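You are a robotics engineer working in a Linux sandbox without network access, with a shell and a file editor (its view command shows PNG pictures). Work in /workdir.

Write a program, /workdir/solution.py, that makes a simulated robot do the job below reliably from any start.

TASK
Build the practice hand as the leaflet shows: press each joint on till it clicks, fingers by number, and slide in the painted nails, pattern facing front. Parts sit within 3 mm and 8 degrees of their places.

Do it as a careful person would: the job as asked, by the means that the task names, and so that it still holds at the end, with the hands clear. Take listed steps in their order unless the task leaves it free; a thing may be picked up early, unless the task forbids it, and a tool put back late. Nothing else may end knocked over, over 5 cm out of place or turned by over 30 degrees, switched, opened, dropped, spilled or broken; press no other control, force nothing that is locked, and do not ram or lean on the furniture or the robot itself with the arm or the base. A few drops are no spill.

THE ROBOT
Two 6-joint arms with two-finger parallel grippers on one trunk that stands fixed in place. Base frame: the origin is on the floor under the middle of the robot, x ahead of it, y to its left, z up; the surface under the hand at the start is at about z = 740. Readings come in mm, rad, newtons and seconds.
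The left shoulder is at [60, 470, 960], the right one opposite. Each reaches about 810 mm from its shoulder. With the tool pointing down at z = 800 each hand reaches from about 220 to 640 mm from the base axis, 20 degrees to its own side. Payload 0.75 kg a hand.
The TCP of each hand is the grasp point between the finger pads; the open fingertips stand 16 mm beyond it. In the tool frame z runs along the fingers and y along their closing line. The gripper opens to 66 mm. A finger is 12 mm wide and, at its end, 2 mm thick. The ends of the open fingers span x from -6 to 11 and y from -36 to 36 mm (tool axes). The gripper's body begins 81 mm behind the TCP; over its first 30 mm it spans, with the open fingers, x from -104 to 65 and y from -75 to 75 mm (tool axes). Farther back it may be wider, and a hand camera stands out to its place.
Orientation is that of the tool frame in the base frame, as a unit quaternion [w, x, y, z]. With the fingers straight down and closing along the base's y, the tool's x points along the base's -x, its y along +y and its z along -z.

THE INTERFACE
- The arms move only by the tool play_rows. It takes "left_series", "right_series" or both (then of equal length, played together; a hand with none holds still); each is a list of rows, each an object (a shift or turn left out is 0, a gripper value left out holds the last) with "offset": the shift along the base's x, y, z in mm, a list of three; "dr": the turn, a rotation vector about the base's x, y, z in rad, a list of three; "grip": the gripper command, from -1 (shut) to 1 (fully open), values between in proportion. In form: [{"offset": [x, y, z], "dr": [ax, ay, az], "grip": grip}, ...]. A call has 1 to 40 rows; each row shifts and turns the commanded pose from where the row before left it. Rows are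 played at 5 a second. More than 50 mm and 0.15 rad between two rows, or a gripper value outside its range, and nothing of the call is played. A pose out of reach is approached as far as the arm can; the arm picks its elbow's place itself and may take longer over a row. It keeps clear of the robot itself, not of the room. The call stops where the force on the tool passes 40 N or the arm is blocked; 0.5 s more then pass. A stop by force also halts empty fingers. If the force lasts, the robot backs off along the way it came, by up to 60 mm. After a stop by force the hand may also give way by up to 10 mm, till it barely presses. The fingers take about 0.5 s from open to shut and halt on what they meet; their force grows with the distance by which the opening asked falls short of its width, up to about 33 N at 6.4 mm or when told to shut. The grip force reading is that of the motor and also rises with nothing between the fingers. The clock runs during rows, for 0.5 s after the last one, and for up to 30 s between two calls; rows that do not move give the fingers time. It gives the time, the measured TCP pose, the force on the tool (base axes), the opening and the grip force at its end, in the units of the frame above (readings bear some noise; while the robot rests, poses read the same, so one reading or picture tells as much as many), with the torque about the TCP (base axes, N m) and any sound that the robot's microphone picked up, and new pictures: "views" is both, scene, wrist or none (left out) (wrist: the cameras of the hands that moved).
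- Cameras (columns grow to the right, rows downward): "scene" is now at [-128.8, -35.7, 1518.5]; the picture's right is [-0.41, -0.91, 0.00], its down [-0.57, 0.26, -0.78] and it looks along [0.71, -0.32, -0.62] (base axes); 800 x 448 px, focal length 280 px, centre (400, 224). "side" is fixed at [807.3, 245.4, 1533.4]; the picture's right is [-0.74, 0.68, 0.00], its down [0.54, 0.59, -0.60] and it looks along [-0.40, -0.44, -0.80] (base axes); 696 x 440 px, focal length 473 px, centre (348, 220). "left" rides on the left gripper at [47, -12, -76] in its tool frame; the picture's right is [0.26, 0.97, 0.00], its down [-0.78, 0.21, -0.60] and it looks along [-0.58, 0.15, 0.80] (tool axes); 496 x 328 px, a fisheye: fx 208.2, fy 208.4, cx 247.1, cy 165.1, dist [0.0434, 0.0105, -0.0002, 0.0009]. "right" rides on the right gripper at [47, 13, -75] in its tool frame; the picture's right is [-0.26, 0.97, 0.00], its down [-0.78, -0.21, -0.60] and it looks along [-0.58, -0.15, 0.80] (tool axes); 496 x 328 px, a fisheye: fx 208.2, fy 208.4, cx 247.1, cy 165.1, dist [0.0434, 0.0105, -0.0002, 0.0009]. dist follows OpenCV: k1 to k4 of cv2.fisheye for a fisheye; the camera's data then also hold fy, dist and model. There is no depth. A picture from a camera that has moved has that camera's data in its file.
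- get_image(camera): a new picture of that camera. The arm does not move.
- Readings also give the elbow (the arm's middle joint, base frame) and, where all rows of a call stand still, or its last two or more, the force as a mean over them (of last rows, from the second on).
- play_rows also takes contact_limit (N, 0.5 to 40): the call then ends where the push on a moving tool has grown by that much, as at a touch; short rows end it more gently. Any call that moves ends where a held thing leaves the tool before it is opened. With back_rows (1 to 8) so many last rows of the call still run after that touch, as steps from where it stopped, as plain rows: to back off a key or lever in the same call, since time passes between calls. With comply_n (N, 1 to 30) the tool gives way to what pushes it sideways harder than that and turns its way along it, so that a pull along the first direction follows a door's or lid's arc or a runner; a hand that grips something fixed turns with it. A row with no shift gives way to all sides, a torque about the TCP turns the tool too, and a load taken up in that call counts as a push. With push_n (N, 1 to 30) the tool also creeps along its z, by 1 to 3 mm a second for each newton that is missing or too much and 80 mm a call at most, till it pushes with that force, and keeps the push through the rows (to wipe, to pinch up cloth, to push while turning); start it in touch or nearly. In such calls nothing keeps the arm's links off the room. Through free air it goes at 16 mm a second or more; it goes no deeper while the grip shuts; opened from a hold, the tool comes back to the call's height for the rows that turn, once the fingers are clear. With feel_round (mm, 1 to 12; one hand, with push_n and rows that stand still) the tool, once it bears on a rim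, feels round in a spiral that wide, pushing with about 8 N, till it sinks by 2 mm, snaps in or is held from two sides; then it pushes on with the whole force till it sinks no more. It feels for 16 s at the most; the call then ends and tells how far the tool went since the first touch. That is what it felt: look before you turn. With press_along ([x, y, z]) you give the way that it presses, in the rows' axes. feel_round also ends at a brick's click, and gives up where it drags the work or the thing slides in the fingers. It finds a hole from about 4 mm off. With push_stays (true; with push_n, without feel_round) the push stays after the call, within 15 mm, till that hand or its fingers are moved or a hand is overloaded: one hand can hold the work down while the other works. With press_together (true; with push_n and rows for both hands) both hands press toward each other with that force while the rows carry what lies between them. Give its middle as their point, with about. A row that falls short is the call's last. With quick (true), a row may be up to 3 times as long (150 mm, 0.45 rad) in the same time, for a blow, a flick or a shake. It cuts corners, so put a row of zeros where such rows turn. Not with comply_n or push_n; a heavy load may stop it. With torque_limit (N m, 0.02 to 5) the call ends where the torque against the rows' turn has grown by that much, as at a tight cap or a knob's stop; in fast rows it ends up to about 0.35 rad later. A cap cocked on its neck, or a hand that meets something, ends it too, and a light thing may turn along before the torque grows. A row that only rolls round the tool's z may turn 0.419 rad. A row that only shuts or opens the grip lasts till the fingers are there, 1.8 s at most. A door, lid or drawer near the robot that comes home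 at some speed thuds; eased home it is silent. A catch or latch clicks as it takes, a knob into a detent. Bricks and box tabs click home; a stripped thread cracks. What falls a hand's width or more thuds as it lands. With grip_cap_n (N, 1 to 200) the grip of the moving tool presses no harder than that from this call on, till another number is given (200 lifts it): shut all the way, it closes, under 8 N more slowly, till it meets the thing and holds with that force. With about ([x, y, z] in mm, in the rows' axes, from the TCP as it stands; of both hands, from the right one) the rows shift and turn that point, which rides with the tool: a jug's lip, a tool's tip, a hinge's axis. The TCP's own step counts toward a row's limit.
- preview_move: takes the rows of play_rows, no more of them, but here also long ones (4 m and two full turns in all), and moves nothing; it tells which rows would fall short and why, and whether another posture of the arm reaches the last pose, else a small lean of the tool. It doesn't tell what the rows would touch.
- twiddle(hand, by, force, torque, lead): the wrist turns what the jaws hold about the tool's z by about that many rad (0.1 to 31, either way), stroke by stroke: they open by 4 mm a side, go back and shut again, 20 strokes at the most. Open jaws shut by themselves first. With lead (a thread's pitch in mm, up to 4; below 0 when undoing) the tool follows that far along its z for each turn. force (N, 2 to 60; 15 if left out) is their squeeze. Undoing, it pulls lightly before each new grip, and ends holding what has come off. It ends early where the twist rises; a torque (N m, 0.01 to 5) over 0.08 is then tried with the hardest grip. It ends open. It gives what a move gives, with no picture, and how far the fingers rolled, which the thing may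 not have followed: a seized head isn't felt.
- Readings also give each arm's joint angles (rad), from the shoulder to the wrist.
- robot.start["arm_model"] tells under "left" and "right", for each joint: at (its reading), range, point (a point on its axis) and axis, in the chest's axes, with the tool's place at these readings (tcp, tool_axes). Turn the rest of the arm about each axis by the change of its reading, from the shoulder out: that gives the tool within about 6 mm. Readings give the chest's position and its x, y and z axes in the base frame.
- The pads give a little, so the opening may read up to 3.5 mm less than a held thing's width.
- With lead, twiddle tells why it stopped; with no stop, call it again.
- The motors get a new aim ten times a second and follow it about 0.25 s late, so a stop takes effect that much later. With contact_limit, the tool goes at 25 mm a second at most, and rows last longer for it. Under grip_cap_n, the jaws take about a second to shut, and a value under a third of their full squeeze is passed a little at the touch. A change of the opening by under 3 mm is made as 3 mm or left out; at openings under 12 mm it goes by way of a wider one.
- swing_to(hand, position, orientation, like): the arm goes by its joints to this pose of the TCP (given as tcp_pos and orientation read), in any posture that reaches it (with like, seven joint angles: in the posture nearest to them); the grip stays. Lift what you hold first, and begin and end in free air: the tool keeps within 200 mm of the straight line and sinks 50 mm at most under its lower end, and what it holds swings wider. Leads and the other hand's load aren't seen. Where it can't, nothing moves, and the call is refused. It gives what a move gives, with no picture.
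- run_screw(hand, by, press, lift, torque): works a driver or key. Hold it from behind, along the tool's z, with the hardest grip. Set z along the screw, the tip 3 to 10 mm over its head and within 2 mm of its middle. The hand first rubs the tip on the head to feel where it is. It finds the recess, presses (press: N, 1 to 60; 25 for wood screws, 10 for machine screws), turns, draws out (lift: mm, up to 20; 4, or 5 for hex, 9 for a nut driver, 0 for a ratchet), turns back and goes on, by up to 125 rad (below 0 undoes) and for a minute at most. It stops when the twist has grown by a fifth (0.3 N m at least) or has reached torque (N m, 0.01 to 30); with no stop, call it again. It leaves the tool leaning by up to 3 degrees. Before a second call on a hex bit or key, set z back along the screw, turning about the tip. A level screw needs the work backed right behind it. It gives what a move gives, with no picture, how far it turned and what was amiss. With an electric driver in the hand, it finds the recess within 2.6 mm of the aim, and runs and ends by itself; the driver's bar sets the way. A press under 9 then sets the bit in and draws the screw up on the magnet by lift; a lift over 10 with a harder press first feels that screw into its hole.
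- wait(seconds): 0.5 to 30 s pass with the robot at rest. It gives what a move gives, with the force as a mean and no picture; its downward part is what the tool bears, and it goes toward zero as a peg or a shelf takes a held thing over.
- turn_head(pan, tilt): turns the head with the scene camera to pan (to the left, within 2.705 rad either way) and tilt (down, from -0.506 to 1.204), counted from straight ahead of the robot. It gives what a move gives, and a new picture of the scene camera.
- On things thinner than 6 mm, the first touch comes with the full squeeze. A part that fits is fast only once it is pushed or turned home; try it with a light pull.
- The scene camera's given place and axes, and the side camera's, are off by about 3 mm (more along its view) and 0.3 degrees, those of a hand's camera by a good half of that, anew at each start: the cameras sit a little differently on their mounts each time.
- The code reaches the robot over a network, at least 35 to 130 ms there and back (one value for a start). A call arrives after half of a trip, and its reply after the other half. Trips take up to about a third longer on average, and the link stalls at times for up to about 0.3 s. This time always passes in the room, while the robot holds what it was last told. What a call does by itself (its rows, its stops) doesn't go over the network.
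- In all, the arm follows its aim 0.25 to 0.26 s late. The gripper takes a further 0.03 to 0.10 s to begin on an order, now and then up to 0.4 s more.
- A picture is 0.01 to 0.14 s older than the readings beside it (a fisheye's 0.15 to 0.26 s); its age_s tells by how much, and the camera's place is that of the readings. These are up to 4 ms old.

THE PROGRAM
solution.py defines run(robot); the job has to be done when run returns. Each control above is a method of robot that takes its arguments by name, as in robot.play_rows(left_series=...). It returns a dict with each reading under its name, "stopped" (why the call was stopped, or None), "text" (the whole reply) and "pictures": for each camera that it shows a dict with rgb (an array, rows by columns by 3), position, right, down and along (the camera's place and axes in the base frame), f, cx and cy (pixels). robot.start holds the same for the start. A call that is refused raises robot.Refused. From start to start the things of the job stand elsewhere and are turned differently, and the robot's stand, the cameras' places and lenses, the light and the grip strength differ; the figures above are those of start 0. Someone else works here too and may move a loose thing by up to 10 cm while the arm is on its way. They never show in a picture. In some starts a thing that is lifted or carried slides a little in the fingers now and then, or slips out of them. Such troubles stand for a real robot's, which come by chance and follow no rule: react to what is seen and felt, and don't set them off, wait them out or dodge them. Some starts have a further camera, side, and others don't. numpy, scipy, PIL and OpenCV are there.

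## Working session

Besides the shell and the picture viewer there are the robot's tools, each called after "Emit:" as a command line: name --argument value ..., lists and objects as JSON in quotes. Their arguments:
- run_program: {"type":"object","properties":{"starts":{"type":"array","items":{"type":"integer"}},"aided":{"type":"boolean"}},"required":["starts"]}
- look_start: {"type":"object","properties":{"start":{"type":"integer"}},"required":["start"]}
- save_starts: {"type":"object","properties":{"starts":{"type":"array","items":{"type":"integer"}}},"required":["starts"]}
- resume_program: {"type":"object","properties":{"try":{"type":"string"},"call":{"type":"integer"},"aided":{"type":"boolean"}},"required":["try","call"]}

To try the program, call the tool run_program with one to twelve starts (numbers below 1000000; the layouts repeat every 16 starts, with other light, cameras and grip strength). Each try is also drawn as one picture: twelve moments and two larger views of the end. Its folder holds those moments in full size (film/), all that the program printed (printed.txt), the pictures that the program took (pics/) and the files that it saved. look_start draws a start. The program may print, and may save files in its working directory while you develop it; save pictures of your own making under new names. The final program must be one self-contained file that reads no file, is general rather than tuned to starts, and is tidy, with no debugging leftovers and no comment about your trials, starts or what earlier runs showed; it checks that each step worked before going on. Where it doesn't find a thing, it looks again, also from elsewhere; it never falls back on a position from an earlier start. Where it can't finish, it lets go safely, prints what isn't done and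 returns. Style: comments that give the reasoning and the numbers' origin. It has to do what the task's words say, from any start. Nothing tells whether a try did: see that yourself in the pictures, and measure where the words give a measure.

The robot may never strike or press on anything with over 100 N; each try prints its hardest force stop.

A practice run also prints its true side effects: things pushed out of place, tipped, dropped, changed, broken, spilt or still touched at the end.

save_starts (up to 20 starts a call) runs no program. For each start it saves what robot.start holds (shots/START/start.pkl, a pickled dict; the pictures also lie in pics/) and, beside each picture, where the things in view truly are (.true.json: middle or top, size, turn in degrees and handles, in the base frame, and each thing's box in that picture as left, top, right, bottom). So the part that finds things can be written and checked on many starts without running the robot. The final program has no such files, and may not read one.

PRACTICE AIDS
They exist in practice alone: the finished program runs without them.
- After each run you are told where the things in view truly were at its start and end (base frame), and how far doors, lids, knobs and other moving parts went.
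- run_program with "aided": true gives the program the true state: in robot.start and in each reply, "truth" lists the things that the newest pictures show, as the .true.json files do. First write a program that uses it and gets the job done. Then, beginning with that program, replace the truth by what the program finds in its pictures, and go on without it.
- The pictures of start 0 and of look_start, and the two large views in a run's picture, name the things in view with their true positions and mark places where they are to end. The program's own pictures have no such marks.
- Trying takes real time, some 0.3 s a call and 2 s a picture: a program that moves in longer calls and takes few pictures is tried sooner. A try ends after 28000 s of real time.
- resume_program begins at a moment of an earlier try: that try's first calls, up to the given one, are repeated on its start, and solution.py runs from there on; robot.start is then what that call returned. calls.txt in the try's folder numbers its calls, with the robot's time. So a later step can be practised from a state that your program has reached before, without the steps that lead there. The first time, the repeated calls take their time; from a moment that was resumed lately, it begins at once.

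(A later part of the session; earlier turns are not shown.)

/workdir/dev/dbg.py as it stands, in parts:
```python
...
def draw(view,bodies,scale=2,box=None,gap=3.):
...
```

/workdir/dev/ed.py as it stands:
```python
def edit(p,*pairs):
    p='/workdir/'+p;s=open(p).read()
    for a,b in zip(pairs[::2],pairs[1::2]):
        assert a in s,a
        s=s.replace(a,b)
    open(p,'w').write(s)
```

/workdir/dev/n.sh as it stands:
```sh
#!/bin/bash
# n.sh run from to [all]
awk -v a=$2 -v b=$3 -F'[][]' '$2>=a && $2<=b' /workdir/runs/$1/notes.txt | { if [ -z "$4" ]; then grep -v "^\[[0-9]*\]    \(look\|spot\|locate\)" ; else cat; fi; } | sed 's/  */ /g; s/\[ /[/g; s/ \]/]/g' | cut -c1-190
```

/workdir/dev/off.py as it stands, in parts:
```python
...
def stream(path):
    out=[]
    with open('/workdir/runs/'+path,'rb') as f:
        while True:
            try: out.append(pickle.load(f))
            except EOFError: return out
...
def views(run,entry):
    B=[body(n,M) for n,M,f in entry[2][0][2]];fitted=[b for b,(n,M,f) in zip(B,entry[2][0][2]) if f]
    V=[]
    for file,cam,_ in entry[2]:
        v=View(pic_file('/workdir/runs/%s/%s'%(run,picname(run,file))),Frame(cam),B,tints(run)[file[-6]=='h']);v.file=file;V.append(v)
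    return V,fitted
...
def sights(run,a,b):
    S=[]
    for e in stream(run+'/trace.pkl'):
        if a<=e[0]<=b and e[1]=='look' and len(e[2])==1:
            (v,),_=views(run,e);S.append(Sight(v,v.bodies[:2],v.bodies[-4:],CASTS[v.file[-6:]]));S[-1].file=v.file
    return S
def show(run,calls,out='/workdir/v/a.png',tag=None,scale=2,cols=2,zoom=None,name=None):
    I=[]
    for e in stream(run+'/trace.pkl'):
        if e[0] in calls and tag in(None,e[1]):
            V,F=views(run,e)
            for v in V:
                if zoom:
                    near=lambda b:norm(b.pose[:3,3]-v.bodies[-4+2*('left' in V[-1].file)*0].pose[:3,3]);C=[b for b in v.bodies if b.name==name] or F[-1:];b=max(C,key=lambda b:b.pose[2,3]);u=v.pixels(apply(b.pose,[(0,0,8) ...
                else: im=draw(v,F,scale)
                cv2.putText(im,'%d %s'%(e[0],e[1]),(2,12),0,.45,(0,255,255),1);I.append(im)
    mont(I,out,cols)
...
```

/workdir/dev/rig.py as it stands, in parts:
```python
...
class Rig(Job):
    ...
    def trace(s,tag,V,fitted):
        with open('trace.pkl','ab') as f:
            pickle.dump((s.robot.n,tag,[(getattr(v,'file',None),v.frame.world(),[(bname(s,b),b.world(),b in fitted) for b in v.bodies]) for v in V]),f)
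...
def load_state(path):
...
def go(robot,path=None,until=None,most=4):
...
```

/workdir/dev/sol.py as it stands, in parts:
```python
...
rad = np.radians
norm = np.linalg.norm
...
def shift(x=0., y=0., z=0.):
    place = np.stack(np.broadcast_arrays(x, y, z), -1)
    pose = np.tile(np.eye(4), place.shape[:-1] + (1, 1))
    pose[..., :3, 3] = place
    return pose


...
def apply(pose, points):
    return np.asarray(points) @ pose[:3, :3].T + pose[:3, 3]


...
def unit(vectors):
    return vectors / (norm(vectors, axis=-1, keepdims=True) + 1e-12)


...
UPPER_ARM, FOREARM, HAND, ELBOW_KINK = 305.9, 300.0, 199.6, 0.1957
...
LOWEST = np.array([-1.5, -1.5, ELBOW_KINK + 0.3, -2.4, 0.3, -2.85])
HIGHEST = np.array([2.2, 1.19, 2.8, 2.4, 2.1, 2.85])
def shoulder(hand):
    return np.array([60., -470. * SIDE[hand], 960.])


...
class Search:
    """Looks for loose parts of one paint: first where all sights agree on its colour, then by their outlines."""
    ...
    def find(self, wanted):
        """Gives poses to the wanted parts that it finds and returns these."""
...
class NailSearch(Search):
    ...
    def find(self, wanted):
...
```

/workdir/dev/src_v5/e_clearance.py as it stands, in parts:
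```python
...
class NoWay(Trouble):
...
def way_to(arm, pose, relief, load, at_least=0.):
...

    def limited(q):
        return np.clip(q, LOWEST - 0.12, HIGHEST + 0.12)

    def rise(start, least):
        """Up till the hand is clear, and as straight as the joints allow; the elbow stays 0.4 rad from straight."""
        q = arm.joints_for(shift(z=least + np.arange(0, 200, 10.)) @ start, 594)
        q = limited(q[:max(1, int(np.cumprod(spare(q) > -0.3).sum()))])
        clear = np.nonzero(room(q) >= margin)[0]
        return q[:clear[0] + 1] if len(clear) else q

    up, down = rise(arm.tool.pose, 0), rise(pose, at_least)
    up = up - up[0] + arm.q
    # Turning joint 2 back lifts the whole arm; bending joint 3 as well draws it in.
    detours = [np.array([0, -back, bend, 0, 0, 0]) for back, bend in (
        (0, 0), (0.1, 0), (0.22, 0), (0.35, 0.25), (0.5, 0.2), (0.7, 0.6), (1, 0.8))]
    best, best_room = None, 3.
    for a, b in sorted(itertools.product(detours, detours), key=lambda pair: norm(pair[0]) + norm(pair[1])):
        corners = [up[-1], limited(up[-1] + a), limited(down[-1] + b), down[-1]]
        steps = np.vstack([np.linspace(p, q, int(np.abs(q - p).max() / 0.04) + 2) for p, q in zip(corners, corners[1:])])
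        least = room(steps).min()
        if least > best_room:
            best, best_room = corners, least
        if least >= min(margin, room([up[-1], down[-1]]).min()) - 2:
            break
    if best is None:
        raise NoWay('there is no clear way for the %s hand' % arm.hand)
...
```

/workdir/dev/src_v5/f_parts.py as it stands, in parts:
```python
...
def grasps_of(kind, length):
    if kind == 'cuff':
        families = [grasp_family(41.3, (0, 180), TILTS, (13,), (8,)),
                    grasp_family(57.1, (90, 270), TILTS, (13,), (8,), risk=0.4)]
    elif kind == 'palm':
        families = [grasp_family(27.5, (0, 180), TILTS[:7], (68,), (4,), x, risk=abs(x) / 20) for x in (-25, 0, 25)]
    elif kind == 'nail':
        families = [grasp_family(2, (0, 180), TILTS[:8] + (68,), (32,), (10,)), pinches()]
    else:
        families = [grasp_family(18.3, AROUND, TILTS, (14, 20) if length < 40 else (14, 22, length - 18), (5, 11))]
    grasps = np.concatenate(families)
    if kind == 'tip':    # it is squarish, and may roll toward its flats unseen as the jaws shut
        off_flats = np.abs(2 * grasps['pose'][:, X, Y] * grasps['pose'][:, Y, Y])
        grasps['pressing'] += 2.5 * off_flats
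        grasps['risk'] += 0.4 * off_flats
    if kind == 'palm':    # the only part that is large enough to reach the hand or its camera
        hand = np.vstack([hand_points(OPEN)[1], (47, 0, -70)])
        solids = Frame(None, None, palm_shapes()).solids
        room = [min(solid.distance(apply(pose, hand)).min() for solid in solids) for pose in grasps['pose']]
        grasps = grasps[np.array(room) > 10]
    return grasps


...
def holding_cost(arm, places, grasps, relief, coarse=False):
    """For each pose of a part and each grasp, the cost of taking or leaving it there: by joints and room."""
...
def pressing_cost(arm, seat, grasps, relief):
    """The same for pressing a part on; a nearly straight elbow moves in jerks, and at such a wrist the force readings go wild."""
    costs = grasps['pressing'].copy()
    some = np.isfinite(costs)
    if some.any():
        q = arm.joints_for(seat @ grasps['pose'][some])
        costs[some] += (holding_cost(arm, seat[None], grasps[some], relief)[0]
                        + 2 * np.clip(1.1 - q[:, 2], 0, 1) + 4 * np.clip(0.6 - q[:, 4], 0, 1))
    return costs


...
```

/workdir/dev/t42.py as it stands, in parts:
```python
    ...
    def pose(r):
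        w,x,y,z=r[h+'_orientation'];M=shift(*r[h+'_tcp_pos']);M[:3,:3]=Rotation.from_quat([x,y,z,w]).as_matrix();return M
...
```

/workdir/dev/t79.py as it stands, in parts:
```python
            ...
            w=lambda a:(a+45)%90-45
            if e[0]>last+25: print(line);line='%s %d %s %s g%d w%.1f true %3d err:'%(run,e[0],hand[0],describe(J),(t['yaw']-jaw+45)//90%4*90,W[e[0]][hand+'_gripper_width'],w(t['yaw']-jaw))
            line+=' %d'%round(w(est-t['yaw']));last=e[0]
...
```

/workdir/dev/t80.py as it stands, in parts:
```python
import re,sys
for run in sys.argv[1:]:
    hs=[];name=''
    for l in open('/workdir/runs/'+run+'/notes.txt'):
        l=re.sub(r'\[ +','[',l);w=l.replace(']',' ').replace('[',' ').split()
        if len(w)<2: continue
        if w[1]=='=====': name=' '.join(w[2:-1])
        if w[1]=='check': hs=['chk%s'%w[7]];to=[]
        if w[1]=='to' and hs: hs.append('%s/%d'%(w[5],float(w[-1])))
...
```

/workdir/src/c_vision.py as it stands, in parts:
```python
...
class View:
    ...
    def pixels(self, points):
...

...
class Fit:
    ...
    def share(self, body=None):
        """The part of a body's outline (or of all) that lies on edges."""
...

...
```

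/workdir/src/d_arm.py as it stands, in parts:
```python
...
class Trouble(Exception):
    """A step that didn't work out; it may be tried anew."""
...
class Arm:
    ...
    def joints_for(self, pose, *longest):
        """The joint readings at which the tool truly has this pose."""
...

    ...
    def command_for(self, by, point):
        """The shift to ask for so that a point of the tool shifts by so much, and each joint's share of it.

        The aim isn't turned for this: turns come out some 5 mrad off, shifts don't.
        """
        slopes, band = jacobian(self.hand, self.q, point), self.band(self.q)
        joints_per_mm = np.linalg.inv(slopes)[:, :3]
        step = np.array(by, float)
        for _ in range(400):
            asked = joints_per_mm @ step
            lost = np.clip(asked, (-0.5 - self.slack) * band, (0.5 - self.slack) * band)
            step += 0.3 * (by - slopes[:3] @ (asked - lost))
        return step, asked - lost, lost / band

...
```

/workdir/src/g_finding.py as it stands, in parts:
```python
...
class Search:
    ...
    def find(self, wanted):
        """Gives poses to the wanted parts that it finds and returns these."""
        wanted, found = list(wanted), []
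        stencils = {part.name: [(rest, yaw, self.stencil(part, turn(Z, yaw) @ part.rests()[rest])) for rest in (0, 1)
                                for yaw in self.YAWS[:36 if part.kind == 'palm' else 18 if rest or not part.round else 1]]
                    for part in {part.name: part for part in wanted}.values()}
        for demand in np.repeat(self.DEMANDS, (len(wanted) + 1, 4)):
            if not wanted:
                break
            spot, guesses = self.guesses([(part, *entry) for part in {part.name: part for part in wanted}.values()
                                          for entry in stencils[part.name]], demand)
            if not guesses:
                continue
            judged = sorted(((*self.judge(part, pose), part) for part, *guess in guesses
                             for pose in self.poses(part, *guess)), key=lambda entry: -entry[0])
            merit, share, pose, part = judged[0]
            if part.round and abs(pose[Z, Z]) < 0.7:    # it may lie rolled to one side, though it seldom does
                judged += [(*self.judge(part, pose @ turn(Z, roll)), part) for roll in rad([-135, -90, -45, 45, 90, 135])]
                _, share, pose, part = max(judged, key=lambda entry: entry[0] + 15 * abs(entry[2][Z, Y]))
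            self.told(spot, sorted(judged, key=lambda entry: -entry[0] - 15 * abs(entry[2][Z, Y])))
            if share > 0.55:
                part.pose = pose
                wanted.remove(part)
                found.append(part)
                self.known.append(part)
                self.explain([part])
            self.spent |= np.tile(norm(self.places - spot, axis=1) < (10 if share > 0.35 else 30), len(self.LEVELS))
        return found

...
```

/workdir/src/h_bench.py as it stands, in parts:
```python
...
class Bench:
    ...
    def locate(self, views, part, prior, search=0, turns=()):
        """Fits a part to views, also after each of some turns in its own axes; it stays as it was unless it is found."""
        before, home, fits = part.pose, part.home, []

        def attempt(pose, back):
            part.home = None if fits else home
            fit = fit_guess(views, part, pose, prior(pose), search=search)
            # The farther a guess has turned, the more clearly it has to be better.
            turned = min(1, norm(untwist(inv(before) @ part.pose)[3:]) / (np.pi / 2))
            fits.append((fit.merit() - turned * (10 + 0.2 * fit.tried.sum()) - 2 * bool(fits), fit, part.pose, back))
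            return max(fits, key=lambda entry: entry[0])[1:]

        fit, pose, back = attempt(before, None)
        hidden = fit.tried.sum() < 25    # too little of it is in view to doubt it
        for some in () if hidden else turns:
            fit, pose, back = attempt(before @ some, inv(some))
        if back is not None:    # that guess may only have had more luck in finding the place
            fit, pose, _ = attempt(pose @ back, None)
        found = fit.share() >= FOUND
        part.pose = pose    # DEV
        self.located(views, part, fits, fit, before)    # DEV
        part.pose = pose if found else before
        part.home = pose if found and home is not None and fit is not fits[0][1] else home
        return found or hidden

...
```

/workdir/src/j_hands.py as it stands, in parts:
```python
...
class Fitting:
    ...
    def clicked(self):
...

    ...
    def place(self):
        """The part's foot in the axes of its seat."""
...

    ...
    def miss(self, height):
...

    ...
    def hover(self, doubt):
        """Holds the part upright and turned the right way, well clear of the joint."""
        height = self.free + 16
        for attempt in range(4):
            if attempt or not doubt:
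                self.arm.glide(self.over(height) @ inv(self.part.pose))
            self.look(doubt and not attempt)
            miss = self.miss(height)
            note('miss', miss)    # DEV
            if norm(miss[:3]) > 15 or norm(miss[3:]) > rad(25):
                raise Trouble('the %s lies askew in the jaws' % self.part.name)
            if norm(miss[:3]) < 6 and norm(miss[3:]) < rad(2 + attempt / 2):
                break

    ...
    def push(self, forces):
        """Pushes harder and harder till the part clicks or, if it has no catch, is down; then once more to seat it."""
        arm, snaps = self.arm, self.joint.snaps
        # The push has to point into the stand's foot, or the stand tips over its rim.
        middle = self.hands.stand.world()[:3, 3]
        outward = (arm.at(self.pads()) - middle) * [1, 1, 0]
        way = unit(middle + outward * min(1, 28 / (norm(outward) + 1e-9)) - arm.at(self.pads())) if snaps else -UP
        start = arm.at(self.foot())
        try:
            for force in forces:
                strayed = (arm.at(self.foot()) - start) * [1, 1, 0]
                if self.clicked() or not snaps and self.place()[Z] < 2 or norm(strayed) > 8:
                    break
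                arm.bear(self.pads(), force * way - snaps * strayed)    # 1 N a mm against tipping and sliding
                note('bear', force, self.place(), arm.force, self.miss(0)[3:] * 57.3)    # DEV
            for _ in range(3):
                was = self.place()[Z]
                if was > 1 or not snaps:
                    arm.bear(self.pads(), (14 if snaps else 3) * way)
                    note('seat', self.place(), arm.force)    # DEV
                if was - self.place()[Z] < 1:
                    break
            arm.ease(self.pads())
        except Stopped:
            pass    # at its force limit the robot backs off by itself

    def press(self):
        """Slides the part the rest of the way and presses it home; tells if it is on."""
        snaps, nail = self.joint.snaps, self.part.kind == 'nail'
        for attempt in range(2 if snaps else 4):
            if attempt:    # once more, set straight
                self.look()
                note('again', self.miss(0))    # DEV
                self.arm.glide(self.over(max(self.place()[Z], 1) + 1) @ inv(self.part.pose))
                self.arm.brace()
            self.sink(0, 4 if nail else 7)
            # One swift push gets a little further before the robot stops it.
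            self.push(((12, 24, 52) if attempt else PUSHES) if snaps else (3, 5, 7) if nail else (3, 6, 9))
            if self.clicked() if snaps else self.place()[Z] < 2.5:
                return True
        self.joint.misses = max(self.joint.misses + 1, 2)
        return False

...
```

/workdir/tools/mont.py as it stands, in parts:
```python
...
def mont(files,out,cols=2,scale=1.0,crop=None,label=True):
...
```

```bash
cd /workdir; python - <<'E'
import sys; sys.path.insert(0,'dev')
from ed import edit
edit('src/j_hands.py', """                if self.clicked() or not snaps and self.place()[Z] < 2 or norm(strayed) > 8:
                    break
""", """                # 24 N take a part that is in line past the peg's chamfer; more would cock one that is not.
                jammed = force > 24 and self.part.round and self.place()[Z] > 5.3
                if self.clicked() or jammed or not snaps and self.place()[Z] < 2 or norm(strayed) > 8:
                    break
""", """            if norm(miss[:3]) > 15 or norm(miss[3:]) > rad(25):""", """            if norm(miss[:2]) > 15 or norm(miss[3:]) > rad(25):""",
"""            if self.clicked() if snaps else self.place()[Z] < 2.5:
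                return True
""", """            if self.place()[Z] < -4 and not snaps:
                raise Trouble('the %s has gone past its seat' % self.part.name)
            if self.clicked() if snaps else self.place()[Z] < 2.5:
                return True
""", """                if was - self.place()[Z] < 1:
                    break
""", """                if was - self.place()[Z] < 1 or self.place()[Z] < -4:
                    break
""")
edit('src/d_arm.py', """            step += 0.3 * (by - slopes[:3] @ (asked - lost))
""", """            miss = by - slopes[:3] @ (asked - lost)
            step += 0.3 * unit(miss) * max(0, norm(miss) - 0.45)    # less isn't worth turning a joint back for
""")
edit('src/f_parts.py', """        q = arm.joints_for(seat @ grasps['pose'][some])
        costs[some] += (holding_cost(arm, seat[None], grasps[some], relief)[0]
                        + 2 * np.clip(1.1 - q[:, 2], 0, 1) + 4 * np.clip(0.6 - q[:, 4], 0, 1))
""", """        q, above = (arm.joints_for(shift(z=up) @ seat @ grasps['pose'][some]) for up in (0, 35))
        costs[some] += (holding_cost(arm, seat[None], grasps[some], relief)[0] + 2 * np.clip(1.1 - q[:, 2], 0, 1)
                        + 4 * np.clip(0.85 - above[:, 2], 0, 1) + 4 * np.clip(0.6 - q[:, 4], 0, 1))
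""", """        grasps['pressing'] += 2.5 * off_flats
""", """        grasps['pressing'] += 2.5 * off_flats ** 6 + 0.5 * off_flats
""")
edit('src/e_clearance.py', """        \"\"\"Up till the hand is clear, and as straight as the joints allow; the elbow stays 0.4 rad from straight.\"\"\"
        q = arm.joints_for(shift(z=least + np.arange(0, 200, 10.)) @ start, 594)
""", """        \"\"\"Up till the hand is clear, and as straight as the joints allow; the elbow stays well bent if it is.\"\"\"
        longest = np.clip(norm(apply(start, (0, 0, -HAND)) - shoulder(arm.hand)), 584, 594)
        q = arm.joints_for(shift(z=least + np.arange(0, 200, 10.)) @ start, longest)
""", """    def limited(q):
        return np.clip(q, LOWEST - 0.12, HIGHEST + 0.12)
""", """    def limited(q):
        return np.clip(q, LOWEST - 0.12, HIGHEST + 0.12)

    def bent(q, detour):
        \"\"\"The aim lies over the arm, and over a raised arm that is out of reach sooner.\"\"\"
        return limited(q + detour + np.eye(6)[2] * max(0, 0.85 - q[2] - detour[2]) * detour.any())
""", """        corners = [up[-1], limited(up[-1] + a), limited(down[-1] + b), down[-1]]""", """        corners = [up[-1], bent(up[-1], a), bent(down[-1], b), down[-1]]""")
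edit('src/h_bench.py', """        hidden = fit.tried.sum() < 25    # too little of it is in view to doubt it
""", """        hidden = fit.tried.sum() < 10 + 60 * min(fit.share(), 0.25)    # too little of it is in view to doubt it
""")
E
python dev/build.py; cd dev; cat > t91.py <<'E'
from off import *
I=[]
for run in sys.argv[1:]:
    seen=[]
    for e in stream(run+'/trace.pkl'):
        if e[1]=='locate' and len(e[2])==1:
            F=[(n,M) for n,M,f in e[2][0][2] if f]
            if F[0][0]=='tip' and abs(F[0][1][2,2])<.3 and F[0][1][2,3]<762:
                V,B=views(run,e);v=V[0];u=v.pixels(apply(B[0].pose,[(0,0,17)]))[0];z=30
                for bod in ([],B):
                    im=draw(v,bod,3.2,(u[0]-z,u[1]-z,u[0]+z,u[1]+z),2.)
                    cv2.putText(im,'%s %d %s'%(run[-2:],e[0],'up' if B[0].pose[2,1]<0 else 'down'),(2,12),0,.45,(0,255,255),1);I.append(im)
print(len(I));mont(I[:48],'/workdir/v/a.png',8)
E
python t91.py 045_start23 045_start24 050_start21 050_start22
```

```text
106
```

View /workdir/v/a.png

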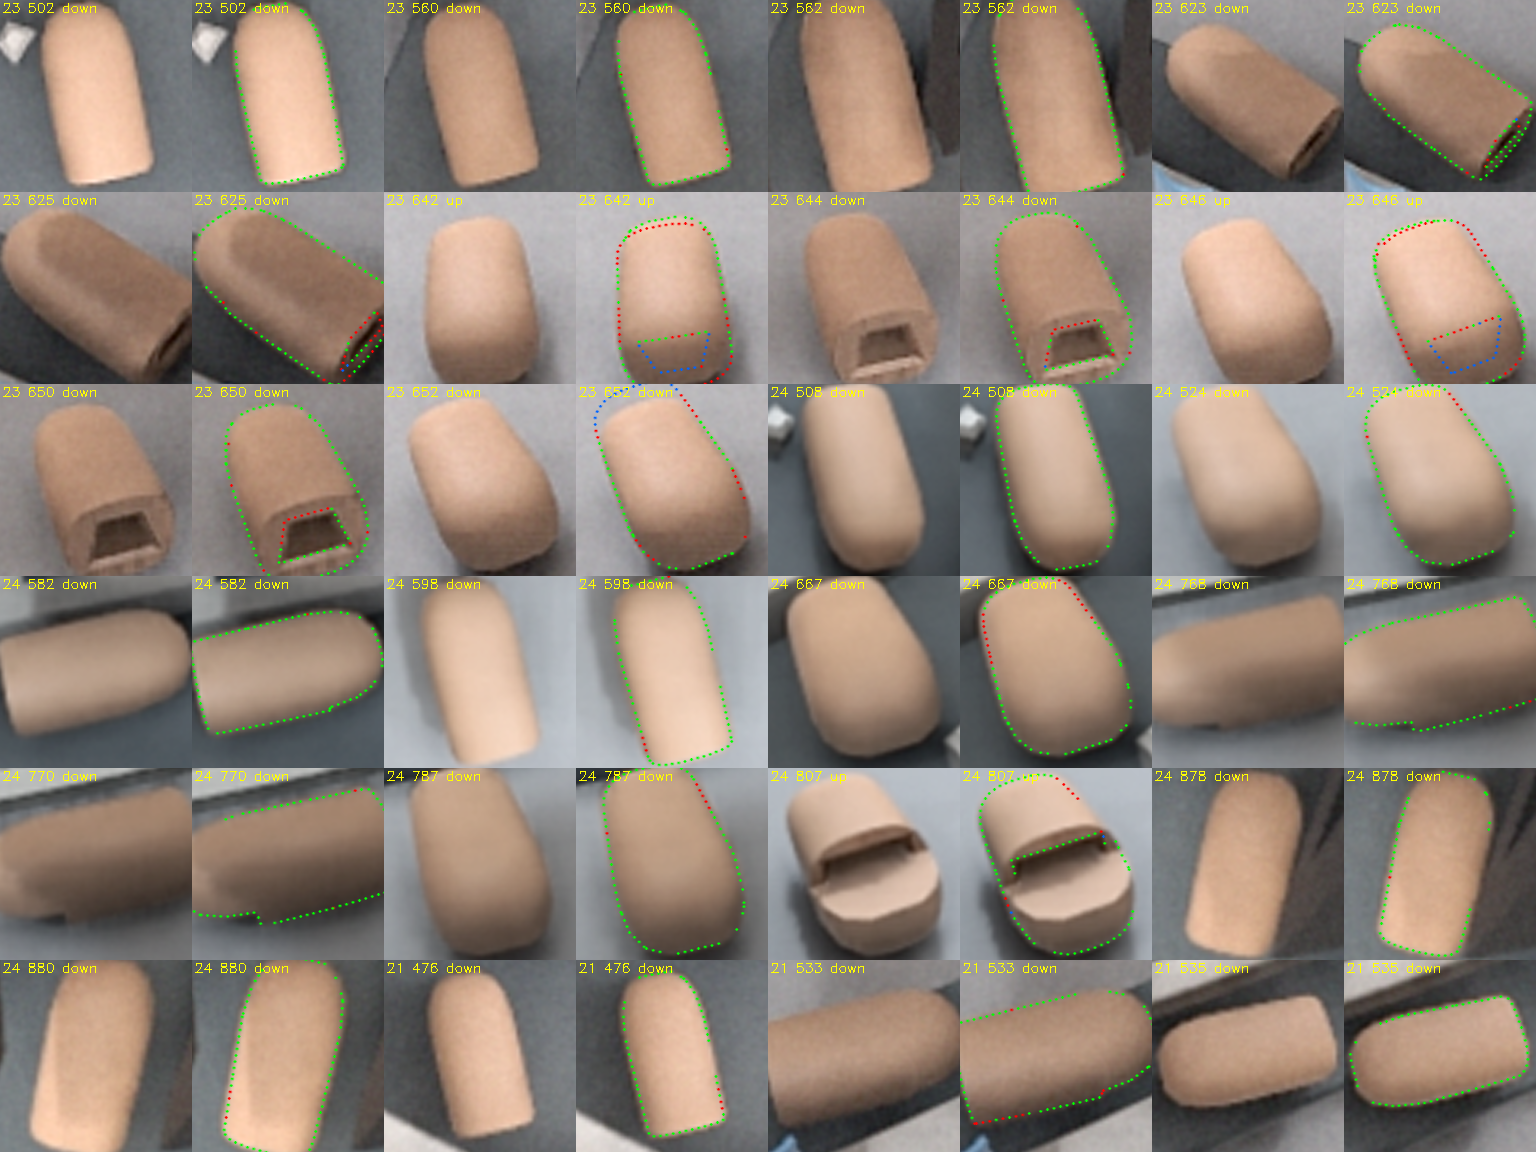

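```bash
cd /workdir/dev; cat > t92.py <<'E'
from off import *
def told(s,spot,J):
    if abs(J[0][2][2,2])<.7: print('   ',spot,', '.join('%s %d %.2f %+.1f'%(p.name,m,sh,M[2,1]) for m,sh,M,p in J[:6]))
Search.told=told
for run in sys.argv[1:]:
    CASTS.clear()
    f=sorted(x for x in os.listdir('/workdir/runs/'+run) if x[0]=='s' and x.endswith('pkl'))[0];s=load_state(run+'/'+f)
    S=sights(run,0,s.call);print(run,len(S))
    W=[p for p in s.parts if p.round];K=[p for p in s.parts if not p.round]
    Search(S,s.board,s.stand,K,'skin').find(W)
E
(python t92.py 050_start22 045_start23 > /tmp/a.txt &  python t92.py 050_start21 045_start24 > /tmp/b.txt; wait); cat /tmp/a.txt /tmp/b.txt
```

```text
050_start22 16
    [458. -44.] tip 191 0.89 +1.0, tip 136 0.80 +0.7, tip 129 0.75 -1.0, tip 130 0.77 +0.7, tip 130 0.76 +0.0, tip 129 0.75 +0.1
    [ 516. -128.] tip 229 0.89 -1.0, tip 226 0.88 +1.0, tip 178 0.79 +0.9, tip 179 0.80 +0.7, tip 177 0.81 -0.7, tip 167 0.80 -0.1
    [ 636. -268.] tip 131 0.86 +0.9, tip 128 0.88 +1.0, tip 108 0.81 +0.8, tip 76 0.69 +0.1, tip 53 0.60 -1.0, tip 50 0.61 +1.0
    [ 630. -176.] tip 106 0.84 +1.0, tip 95 0.83 +0.8, tip 84 0.77 +0.8, tip 73 0.73 +1.0, tip 73 0.72 -1.0, tip 71 0.73 -0.7
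    [ 486. -364.] tip 120 0.82 +1.0, tip 102 0.79 +0.6, tip 99 0.74 +0.7, tip 96 0.72 -0.6, tip 100 0.76 +0.2, tip 76 0.68 -1.0
    [ 398. -284.] finger 1 130 0.82 +1.0, finger 1 137 0.82 -0.0, finger 1 120 0.80 +0.8, finger 1 116 0.77 +0.7, finger 1 117 0.73 +0.1, finger 1 107 0.71 -0.5
045_start23 16
    [ 518. -234.] tip 224 0.89 +1.0, tip 195 0.83 -1.0, tip 178 0.82 +0.8, tip 172 0.80 +0.8, tip 169 0.80 +0.0, tip 149 0.75 -0.8
    [ 576. -322.] tip 210 1.00 +1.0, tip 178 0.93 +0.6, tip 181 0.91 +0.3, tip 163 0.86 +0.8, tip 144 0.76 -1.0, tip 129 0.75 -0.6
    [ 714. -320.] tip 170 0.96 +1.0, tip 128 0.88 +0.7, tip 110 0.79 +0.9, tip 104 0.71 -1.0, tip 111 0.80 +0.2, tip 74 0.64 -1.0
    [ 638. -190.] tip 180 0.88 +1.0, tip 142 0.81 +0.7, tip 125 0.74 -0.8, tip 131 0.78 +0.2, tip 120 0.74 +0.7, tip 92 0.71 -1.0
    [ 458. -102.] tip 206 0.87 +1.0, tip 164 0.80 +0.8, tip 157 0.77 -1.0, tip 149 0.77 +0.1, tip 138 0.76 +0.8, finger 1 128 0.72 +1.0
    [ 426. -318.] finger 1 88 0.77 +0.8, finger 1 93 0.77 +0.1, finger 1 82 0.73 +0.7, finger 1 77 0.73 +1.0, finger 1 86 0.69 +0.4, finger 1 81 0.70 -0.4
050_start21 16
    [ 572. -200.] tip 170 0.94 +1.0, tip 167 0.89 +0.8, tip 153 0.83 +0.8, tip 110 0.73 +0.2, tip 98 0.68 -0.8, tip 94 0.67 -1.0
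    [ 632. -218.] tip 126 0.95 +1.0, tip 123 0.87 +0.8, tip 123 0.91 +0.7, tip 112 0.86 +0.2, tip 83 0.72 -1.0, tip 96 0.77 -0.0
    [ 512. -376.] tip 196 0.87 +1.0, tip 169 0.82 -1.0, tip 173 0.82 -0.7, tip 165 0.81 +0.7, tip 162 0.79 +0.8, tip 171 0.82 +0.2
    [ 552. -340.] tip 233 0.94 +1.0, tip 190 0.85 +0.9, tip 184 0.84 -1.0, tip 186 0.86 +0.7, tip 181 0.84 +0.3, tip 161 0.78 -0.7
    [ 402. -306.] finger 1 133 0.82 +1.0, finger 1 123 0.78 +0.8, finger 1 90 0.73 +0.7, finger 1 96 0.74 +0.1, finger 1 55 0.62 +1.0, finger 1 46 0.59 -0.6
045_start24 16
    [ 558. -164.] tip 183 0.90 +1.0, tip 148 0.83 +0.8, tip 138 0.79 +0.8, tip 131 0.73 -1.0, tip 137 0.78 +0.0, tip 126 0.76 +0.1
    [ 578. -202.] tip 205 0.97 +1.0, tip 198 0.98 +0.8, tip 188 0.90 +0.2, tip 177 0.89 +0.9, tip 139 0.75 -1.0, tip 133 0.75 -0.8
    [ 560. -280.] tip 189 0.96 +1.0, tip 190 0.94 +0.8, tip 186 0.92 +0.9, tip 108 0.67 -0.9, tip 113 0.70 +0.1, tip 98 0.65 -0.8
    [514.  50.] tip 224 0.99 +1.0, tip 206 0.94 +1.0, tip 202 0.95 +0.7, tip 182 0.89 +0.3, tip 166 0.78 -1.0, tip 139 0.74 -0.7
    [ 686. -200.] tip 151 0.90 +1.0, tip 161 0.93 +0.1, tip 143 0.83 -1.0, tip 142 0.92 +0.6, tip 123 0.80 -0.6, tip 92 0.72 +0.8
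    [ 452. -368.] finger 1 92 0.84 +1.0, finger 1 91 0.85 +0.0, finger 1 79 0.80 +0.8, finger 1 70 0.77 +0.8, finger 1 70 0.70 -0.4, finger 1 50 0.69 +1.0
```

```bash
cd /workdir; python - <<'E'
import sys; sys.path.insert(0,'dev')
from ed import edit
edit('src/g_finding.py', """                _, share, pose, part = max(judged, key=lambda entry: entry[0] + 15 * abs(entry[2][Z, Y]))
""", """                # Face up, it would show its label or slot; so in doubt it is face down.
                _, share, pose, part = max(judged, key=lambda entry: entry[0] + max(22 * entry[2][Z, Y], -8 * entry[2][Z, Y]))
""")
E
python dev/build.py; cat > solution.py <<'E'
import sys; sys.path.insert(0,'/workdir/dev')
from rig import go
def run(robot):
    go(robot,most=5)
E
cd dev; timeout 500 python t30.py 4 2>&1 | tail -8; head -5 ../runs/050_start22/calls.txt | cut -c1-400; ls ../runs/050_start22 | grep -v "^s0\|^s1"
```

```text
   | tip@677,-247 7.3 r az13 t30* | tip@345,-60 3.3 r az90 t53 | tip@345,-160 0.8 r az165 t52 > az89 t52 6s
   | nail 1@605,-238 7.3 r az90 t52 > station3 az90 t52 | nail 1@538,-35 1.2 l az-90 t68 > az-90 t68 1s
   | nail 2@605,-318 5.8 r az90 t30 > station0 az89 t30 | nail 2@605,-238 2.4 r az90 t52 > az89 t52 1s
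   | nail 4@605,-158 1.4 r az90 t45 > az90 t45 0s
   | nail 3@605,-198 1.7 r az90 t52 > az90 t52 0s
   | nail 5@605,-278 0.8 r az90 t37 > az89 t37 0s
The hand is built.
   calls 610 rows 4533 spare 0.02 44s
1 3.0 s play_rows
2 6.6 s play_rows
3 7.8 s turn_head
4 11.9 s play_rows
5 12.7 s play_rows
calls.pkl
calls.txt
film
film.png
notes.txt
pics
printed.txt
solution.py
trace.pkl
```

Emit:
run_program --starts '[16,18]' --aided true

```text
start 16: the program ran to its end; ended at 1633 s after 816 calls; force stops 0; side effects: none; picture: runs/051_start16/film.png
truly, at the start (base frame, mm): wrist cuff middle [501.0, 26.0, 759.0], turned 29.0 degrees; practice palm middle [588.0, 88.0, 795.0], turned -90.0 degrees; practice thumb middle [471.0, -427.0, 748.0], turned 135.0 degrees; practice fingertip middle [525.0, -183.0, 757.0], turned 160.0 degrees; practice finger middle [475.0, -208.0, 774.0], turned -90.0 degrees; practice fingertip middle [525.0, -239.0, 757.0], turned -41.0 degrees; practice finger middle [475.0, -368.0, 779.0], turned -90.0 degrees; practice fingertip middle [538.0, -288.0, 766.0], turned -90.0 degrees; practice finger middle [475.0, -248.0, 776.0], turned -90.0 degrees; practice fingertip middle [548.0, -344.0, 757.0], turned -176.0 degrees; practice finger middle [475.0, -288.0, 770.0], turned -90.0 degrees; practice fingertip middle [663.0, -341.0, 750.0], turned 109.0 degrees; practice stand middle [543.0, -98.0, 778.0], turned -90.0 degrees; practice work board middle [543.0, -98.0, 753.0], turned -90.0 degrees
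truly, at the end (base frame, mm): wrist cuff middle [545.0, -100.0, 777.0], turned -93.0 degrees; painted nail middle [606.0, -368.0, 769.0], turned -90.0 degrees; painted nail middle [606.0, -328.0, 769.0], turned -90.0 degrees; practice palm middle [546.0, -84.0, 835.0], turned -93.0 degrees; practice thumb middle [549.0, -27.0, 859.0], turned -93.0 degrees; practice fingertip middle [549.0, -27.0, 887.0], turned -88.0 degrees; practice finger middle [547.0, -62.0, 900.0], turned -96.0 degrees; practice fingertip middle [547.0, -62.0, 936.0], turned -96.0 degrees; practice finger middle [546.0, -87.0, 904.0], turned -96.0 degrees; practice fingertip middle [546.0, -87.0, 945.0], turned -96.0 degrees; practice finger middle [544.0, -113.0, 902.0], turned -98.0 degrees; practice fingertip middle [544.0, -113.0, 940.0], turned -95.0 degrees; practice finger middle [543.0, -138.0, 895.0], turned -95.0 degrees; practice fingertip middle [543.0, -138.0, 927.0], turned -97.0 degrees; practice stand middle [545.0, -100.0, 778.0], turned -93.0 degrees; practice work board middle [544.0, -98.0, 753.0], turned -90.0 degrees
Trouble: the tip is not where it was
Trouble: no grasp reaches the nail 1
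Trouble: no grasp reaches the nail 1
Trouble: no grasp reaches the nail 1
Trouble: no grasp reaches the nail 1
Trouble: no grasp reaches the nail 1
stopped early
calls 816 real 2030 s cpu 115

start 18: the program ran to its end; ended at 2697 s after 1354 calls; force stops 4, the hardest at 44 N; side effects: none; picture: runs/051_start18/film.png
truly, at the start (base frame, mm): wrist cuff middle [476.0, 90.0, 759.0], turned -68.0 degrees; painted nail middle [605.0, -238.0, 769.0], turned -90.0 degrees; painted nail middle [605.0, -318.0, 769.0], turned -90.0 degrees; painted nail middle [605.0, -198.0, 769.0], turned -90.0 degrees; painted nail middle [605.0, -158.0, 769.0], turned -90.0 degrees; painted nail middle [605.0, -278.0, 769.0], turned -90.0 degrees; practice palm middle [588.0, 138.0, 795.0], turned -90.0 degrees; practice thumb middle [412.0, -299.0, 748.0], turned 60.0 degrees; practice fingertip middle [557.0, -147.0, 757.0], turned -33.0 degrees; practice finger middle [475.0, -158.0, 774.0], turned -90.0 degrees; practice fingertip middle [590.0, 36.0, 757.0], turned 157.0 degrees; practice finger middle [475.0, -318.0, 779.0], turned -90.0 degrees; practice fingertip middle [550.0, -209.0, 757.0], turned -94.0 degrees; practice finger middle [475.0, -198.0, 776.0], turned -90.0 degrees; practice fingertip middle [696.0, -211.0, 749.0], turned 82.0 degrees; practice finger middle [475.0, -238.0, 770.0], turned -90.0 degrees
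truly, at the end (base frame, mm): wrist cuff middle [544.0, -40.0, 777.0], turned -90.0 degrees; painted nail middle [607.0, -237.0, 769.0], turned -90.0 degrees; painted nail middle [607.0, -317.0, 769.0], turned -90.0 degrees; painted nail middle [607.0, -197.0, 769.0], turned -90.0 degrees; painted nail middle [607.0, -157.0, 769.0], turned -90.0 degrees; painted nail middle [607.0, -277.0, 769.0], turned -90.0 degrees; practice palm middle [544.0, -25.0, 835.0], turned -89.0 degrees; practice thumb middle [544.0, 32.0, 859.0], turned -88.0 degrees; practice fingertip middle [544.0, 32.0, 886.0], turned -88.0 degrees; practice finger middle [544.0, -3.0, 900.0], turned -89.0 degrees; practice fingertip middle [388.0, 45.0, 758.0], turned -100.0 degrees; practice finger middle [544.0, -28.0, 904.0], turned -93.0 degrees; practice fingertip middle [386.0, -54.0, 758.0], turned -77.0 degrees; practice finger middle [545.0, -53.0, 902.0], turned -90.0 degrees; practice fingertip middle [387.0, -154.0, 758.0], turned -80.0 degrees; practice finger middle [545.0, -79.0, 895.0], turned -91.0 degrees
Trouble: the finger 3 did not go home
Trouble: the finger 3 did not go home
Trouble: the finger 3 did not go home
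Trouble: the finger 3 was in the jaws the wrong way
Trouble: the left hand was stopped: stopped in row 7 (left hand): the force on the tool passed its limit at 40 N (the readings are from after the stop); the commanded pose is now the measured one
Trouble: the tip did not go home
Trouble: the tip did not go home
Trouble: the tip did not go home
Trouble: the left hand was stopped: out of reach
stopped early
calls 1354 real 3740 s cpu 168
```

```bash
cd /workdir; dev/n.sh 051_start18 0 2000 | grep -v "^\[[0-9]*\] \(to\|bear\|seat\|miss\|watch\|in hand\|gripped\|put\|found\) " | cut -c1-150
```

```text
[42] ===== cuff t=130
[42] cuff [480.4 86.1 758.8] right 2.3 az23 t52 [-0. -4.1 20.7]
[70] check [-0.6 -0.7 -0.7 -2.4 1.5 -2.5]
[84] again [-0. -1.4 -40.1 -1.3 -0.4 -0.9]
[95] again [0.2 0.3 -27.1 -1.2 0.8 -3.3]
[104] on cuff [-0.8 0.4 0.7 0. -0.3 -0.3]
[107] ===== palm t=247
[107] palm [592.6 118.3 790.2] left 3.2 az-89 t45 [-0.4 0. 73.3]
[124] palm [390. -60. 782.6] right 0.5 az89 t45 [0.4 -0. 73.3]
[148] check [0.5 -0.3 0.1 -0.4 -0.2 0.4]
[161] TEXT ['heard: snap'] None
[162] on palm [0.1 -0.2 0.7 -0.1 0.6 -0.5] click
[165] ===== finger 1 t=356
[165] finger 1 [412.7 -302. 749.] right 5.3 az140 t18 [0. 11.5 13.5]
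[182] finger 1 [390. -60. 748.9] left 2.8 az-30 t30H [0. 7.8 28.5]
[185] replan 0.0 3.0 [0.3 1.6 -1.8 1.1 -4.8 -0.3]
[185] finger 1 [390.9 -58.4 748.] left 5.8 az-25 t34H [0. 7.8 28.5]
[187] replan 3.0 inf [-0.4 -0.3 -0.2 3.4 -2.2 0.5]
[187] finger 1 [390.7 -58.2 747.9] right 6.2 az157 t0 [-1.7 13.1 14.2] makeshift
[204] finger 1 [390. -60. 748.9] left 2.8 az-90 t53 [0. 9.4 20.7]
[221] finger 1 [390. 40. 753.9] left 0.1 az0 t37 [-0.2 -0.1 20.1]
[243] check [1.4 -0.7 1.7 -1.9 -1.1 -0.8]
[256] TEXT ['heard: snap'] None
[257] on finger 1 [0.4 0.5 0.6 -0.9 2. 0.8] click
[260] ===== finger 2 t=574
[260] finger 2 [479.7 -162.8 769.8] right 1.5 az1 t60 [-0. -2.6 27.5]
[289] check [-0.5 -1.9 -0.2 -1.4 0.4 0.]
[304] TEXT ['heard: snap'] None
[305] on finger 2 [0.3 -0.3 0.2 0.9 0.3 0.8] click
[308] ===== finger 3 t=665
[308] finger 3 [479.9 -322.8 774.4] right 1.1 az59 t37 [3.3 -1.9 32.9]
[334] check [1. -0.5 0.2 -0.2 -0.2 0.3]
[343] held up [-0.3 -0.3 7.9] [0.3 -0.3 -0. -0.4 0. 0.6]
[362] check [1. -0.1 0.1 0.5 0.1 0.2]
[379] again [0. 0.3 -8.5 0.5 0.4 -0.4]
[386] TROUBLE the finger 3 did not go home
[388] ===== finger 3 t=802
[396] finger 3 [390. -60. 766.2] right 0.3 az-15 t45 [1. -0.3 20.]
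[421] check [0.4 0.1 1.9 0.6 -0.2 -0.1]
[433] TEXT ['stopped in row 4 (right hand): the force on the tool passed its limit at 44 N (the readings are from after the stop); the commanded pose 
[435] again [-0.6 -1.3 3.3 2.9 -0.9 -3.6]
[439] TEXT ['stopped in row 6 (right hand): the force on the tool passed its limit at 43 N (the readings are from after the stop); the commanded pose 
[439] TROUBLE the finger 3 did not go home
[441] ===== finger 3 t=905
[457] check [-0.1 -1.2 1.3 -0.8 -0.3 0.1]
[472] TEXT ['stopped in row 2 (right hand): the force on the tool passed its limit at 43 N (the readings are from after the stop); the commanded pose 
[474] again [-0.2 1. -6.5 -13.3 -0. 3.6]
[481] TROUBLE the finger 3 did not go home
[483] ===== finger 3 t=982
[491] TROUBLE the finger 3 was in the jaws the wrong way
[493] ===== finger 3 t=1009
[502] finger 3 [414.3 -63. 750.1] right 6.3 az170 t0 [12.5 -4.1 16.8] makeshift
[519] finger 3 [390. -60. 748.9] right 1.9 az90 t45H [4.6 -2.7 32.3]
[521] replan 0.3 3.0 [1.2 0.3 -0.6 1. 1.7 -0.1]
[521] finger 3 [391.1 -59.6 748.4] right 2.9 az92 t31H [6.7 -3.9 30.5]
[549] check [0.8 -0.5 -0.5 -0.6 1.2 1.1]
[558] held up [-0.1 -0.8 8.] [0.8 -0.1 -0. -1.4 1.9 -3.1]
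[572] check [0.9 1.5 3.4 0. -0.1 3.1]
[581] TEXT ['heard: snap'] None
[582] on finger 3 [-1. 0. 0.6 -0.9 0.2 -18.1] click
[585] ===== finger 4 t=1201
[585] finger 4 [479.8 -202.9 771.8] right 0.7 az89 t45 [1.1 -0. 20.]
[586] TEXT ['stopped in row 7 (left hand): the force on the tool passed its limit at 40 N (the readings are from after the stop); the commanded pose i
[586] TROUBLE the left hand was stopped: stopped in row 7 (left hand): the force on the tool passed its limit at 40 N (the readings are from after the
[588] ===== finger 4 t=1206
[588] finger 4 [479.8 -202.9 771.8] right 0.8 az74 t37 [0.2 -0.1 44.8]
[611] check [-1. 0.5 -0.2 0.2 0.7 0.3]
[623] TEXT ['heard: snap'] None
[624] on finger 4 [-0.5 0. 0.5 0.4 -0.1 -0.5] click
[627] ===== finger 5 t=1280
[627] finger 5 [479.7 -242.8 765.4] right 0.1 az74 t37 [0.2 -0.1 20.1]
[649] check [0.2 0.4 0.5 0.2 -0.4 0.]
[663] TEXT ['heard: snap'] None
[664] on finger 5 [-0.3 0.1 0.2 -0.8 -0.2 -0.5] click
[667] ===== tip 1 t=1354
[667] tip [561.4 -151.7 757.] right 3.8 az51 t28H [0. 7.8 28.5]
[670] replan 0.1 3.6 [-0.4 0.5 -0.5 -1.2 -3.5 0.2]
[670] tip [561.5 -151.3 756.8] right 6.3 az57 t30H [1.1 9.3 23.8] makeshift
[686] tip [390. -60. 748.8] right 3.5 az90 t53 [0. 9.4 20.7]
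[702] tip [345. -60. 757.6] left 1.0 az-105 t45 [-1. -0.3 20.]
[736] check [-1.4 0.5 -0.4 0.4 -1. -0.]
[751] again [-0.7 2.4 -7.4 -2.4 -3.5 2.4]
[758] TROUBLE the tip did not go home
[760] ===== tip 1 t=1547
[786] check [0.4 -0.1 1.2 -3. -3.2 1.6]
[815] check [-0.6 -1.4 4.7 -1.8 -1.4 2.8]
[823] held up [1.4 0.3 7.5] [-0.3 1.4 0. 0.6 -0.6 2.7]
[833] again [-0.5 1.4 -7.8 -1.3 -1.6 2.3]
[840] TROUBLE the tip did not go home
[842] ===== tip 1 t=1685
[850] tip [390. 40. 757.6] left 0.8 az-105 t52 [-1.8 0. 19.8]
[888] check [0.9 -0.4 0.3 0.4 0.8 1.]
[901] TEXT ['heard: snap'] None
[902] on tip 1 [-0.1 -0.5 0.4 0.2 -0.8 -8.4] click
[905] ===== tip 5 t=1804
[905] tip [498.4 -283.3 756.8] right 5.3 az100 t2 [0. 11. 10.5]
[925] tip [390. -60. 748.8] right 2.8 az90 t53 [0. 9.4 20.7]
[941] tip [390. -60. 757.6] right 0.3 az14 t45 [1.1 -0. 20.]
[969] check [-0.5 -0.1 -0.8 -2.8 1.2 -1.3]
[980] TEXT ['heard: snap'] None
[981] on tip 5 [-0.5 1.4 0.8 1. 2.6 1.8] click
[984] ===== tip 2 t=1966
[984] tip [554.5 -213.3 756.5] right 4.5 az-1 t29H [0. 7.8 22.5]
[1004] tip [390. -60. 757.6] right 1.7 az-15 t45 [1. -0.3 26.]
[1038] held up [0.1 -0.1 16.] [0.1 0.1 -0. -1.9 0.9 1.8]
[1040] REFUSED 3.0
[1048] ===== tip 2 t=2107
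[1048] tip [700.9 -215.3 749.3] right 7.4 az7 t30H [-2.1 8.9 -2.9] makeshift
[1064] tip [390. -160. 748.8] right 3.9 az105 t45 [0. 10.3 25.3]
[1080] tip [390. -260. 757.6] right 1.4 az149 t52 [1.7 -0.5 25.8]
[1107] check [0.1 0.1 3.5 0.7 1.2 -1.6]
[1115] held up [0.1 0. 9.3] [-0. 0.1 0. -0.3 1.6 -3.3]
[1130] check [0.6 -0.5 -0.5 -1.5 1.6 0.1]
[1141] held up [-0.1 -0.1 8.8] [0.1 -0.1 -0. -3.3 2.3 1.3]
[1158] check [-0.1 0.2 -0.8 -0.2 -0.3 -0.1]
[1169] held up [-0.4 -0.2 10.1] [0.2 -0.4 -0. -0.1 0. -1.9]
[1171] REFUSED 4.0
[1179] ===== tip 2 t=2350
[1179] tip [595.2 32.2 756.5] left 7.8 az-68 t50 [5.5 11.1 33.6] makeshift
[1198] tip [345. 40. 748.8] left 5.0 az-150 t30H [-3.9 6.7 28.5]
[1201] replan 0.3 6.5 [2.6 -6.3 -0.8 4.6 8.4 29.5]
[1201] tip [350.3 30.1 748.6] left 6.2 az-18 t0 [-4.7 12.3 17.] makeshift
[1217] tip [390. 40. 748.8] right 5.0 az90 t30H [-2. 7.5 28.5]
[1234] tip [345. 140. 757.6] left 1.9 az180 t45 [-1. -0.3 26.]
[1262] check [0.2 0.3 -0.1 -1.4 2.8 -5.3]
[1274] check [1. -0.6 0.5 -0.1 -1.2 -1.]
[1283] held up [0.1 -0.6 7.9] [0.6 0.1 -0. 0.9 -0.8 -1.5]
[1296] check [0.2 -0.3 -0.3 0.1 -0.4 -0.9]
[1313] again [0.6 -0. -7.7 -0.9 -0.9 -2.1]
[1320] TROUBLE the tip did not go home
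[1322] ===== tip 2 t=2632
[1339] check [1.5 -1.2 -0.6 0.3 -2.4 -2.4]
[1342] held up [1.1 -0.4 26.9] [0.3 1.1 -0. 0.5 -1.2 -2.3]
[1344] TEXT ['left hand out of reach, approached as far as the arm can: row 3 (row 3: the arm is stretched; short by 8.0 mm and 0.017 rad)'] None
[1344] TROUBLE the left hand was stopped: out of reach
[1346] ===== tip 2 t=2675
[1354] ===== tip 2 t=2683
```

```bash
cd /workdir; python dev/t80.py 051_start16 051_start18 | cut -c1-200
```

```text
051 231 finger 1 on chk-1.3 1.9/4 1.8/5 1.9/7 2./10 6N:2. 12N:1.9 18N:1.9 24N:0.7
051 274 finger 2 on chk1.4 2./3 2./5 1.9/7 1.8/9 6N:1.9 12N:1.6 18N:1.2 24N:0.5
051 310 finger 3 on chk0.4 8.2/2 7.3/3 7.1/6 7.1/13 6N:2. 12N:1.5 18N:0.4
051 351 finger 4 on chk2.7 2./4 1.9/5 1.9/7 1.8/9 6N:1.6 12N:1.3 18N:0.2
051 390 finger 5 on chk-0.7 1.6/3 1.4/5 1.4/7 1.3/9 6N:1.5 12N:1.2 18N:0.2
051 483 tip 1 on chk-2.2 8.2/7 7.2/8 6.4/6 5.9/12 6N:5.9 12N:5.4 18N:4.2 24N:-0.3
051 561 tip 5 held 
051 655 tip 5 on chk-0.2 7.6/6 7.3/7 7./6 6./12 6N:5.9 12N:5.8 18N:5.4 24N:4.6 29N:0.4
051 731 tip 2 on chk1.3 7.5/1 6.9/2 5.8/5 4.8/10 6N:4.8 12N:4.2 18N:0.3
051 767 tip 4 on chk0.2 8.7/0 7.1/0 4.8/4 4.3/9 6N:4.3 12N:-0.1
051 803 tip 3 on chk-1.4 9./1 7.5/1 6.2/5 5.8/11 6N:5.8 12N:4.1 18N:0.2
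051 257 finger 1 on chk-0.8 1.4/3 1.4/5 1.4/7 1.4/9 6N:1.5 12N:1.3 18N:1.1 24N:1. 29N:-0.
051 305 finger 2 on chk0. 1.6/3 1.5/5 1.5/7 1.3/9 6N:1.2 12N:1.6 18N:1.5 24N:1.3 29N:0.1
051 343 finger 3 held chk0.3 9.5/4 9.6/6 8.1/7 8.1/9
051 379 finger 3 again chk0.2 7.6/6 7.5/7 7.6/7 7.4/13 6N:7.5 12N:7.4 18N:7.3 24N:7.1
051 435 finger 3 again chk-0.1 7.5/0 7.4/1 7.6/7 6.4/13 6N:6.3 12N:6. 18N:5.9 24N:4.4 29N:3.6 33N:-3.5
051 474 finger 3 again chk0.1 8.3/0 7.5/1 6.5/6 6.5/12 6N:6.6 12N:6.5 18N:5.2 24N:5.2 29N:5. 33N:4.5 37N:3.1 41N:2.9
051 558 finger 3 held chk1.1 8.4/5 8.4/7 7.9/8 7.9/10
051 582 finger 3 on chk3.1 9.8/2 9.5/4 6.6/3 9./9 6N:7. 12N:1.4 18N:1.6 24N:0.4
051 624 finger 4 on chk0.3 1.5/3 1.6/5 1.6/7 1.6/9 6N:1.6 12N:1.4 18N:1.3 24N:0.2
051 664 finger 5 on chk0. 1.7/3 1.6/5 1.6/7 1.6/9 6N:1.6 12N:1.5 18N:1.6 24N:1.4 29N:-0.1
051 751 tip 1 again chk-0. 8.2/2 7.3/3 6.8/6 7./13 6N:7. 12N:6.8 18N:6.8 24N:5.6
051 823 tip 1 held chk2.8 7.7/4 7.6/5 7.5/7 7.4/9
051 833 tip 1 again 6N:7.4 6N:7.4 12N:7.3 18N:7.2 24N:7.
051 902 tip 1 on chk1. 8.2/3 7./4 6.5/6 5.1/11 6N:5.1 12N:5. 18N:4.1 24N:-0.1
051 981 tip 5 on chk-1.3 7.6/4 6.8/5 5.3/5 4.3/9 6N:4.2 12N:4.1 18N:0.4
051 1038 tip 2 held 
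051 1115 tip 2 held chk-1.6 10.8/5 10.4/7 9.8/8 9.2/10
051 1141 tip 2 held chk0.1 9.4/4 9.3/6 8.9/7 9./9
051 1169 tip 2 held chk-0.1 10.3/3 10.2/5 10.3/7 10.1/9
051 1283 tip 2 held chk-1. 9./4 9.4/7 8.3/8 8.2/10
051 1313 tip 2 again chk-0.9 7.5/4 7.5/6 7.4/6 7.3/13 6N:7.1 12N:7.1 18N:6.9 24N:6.9
051 1342 tip 2 held chk-2.4 26.8/13
```

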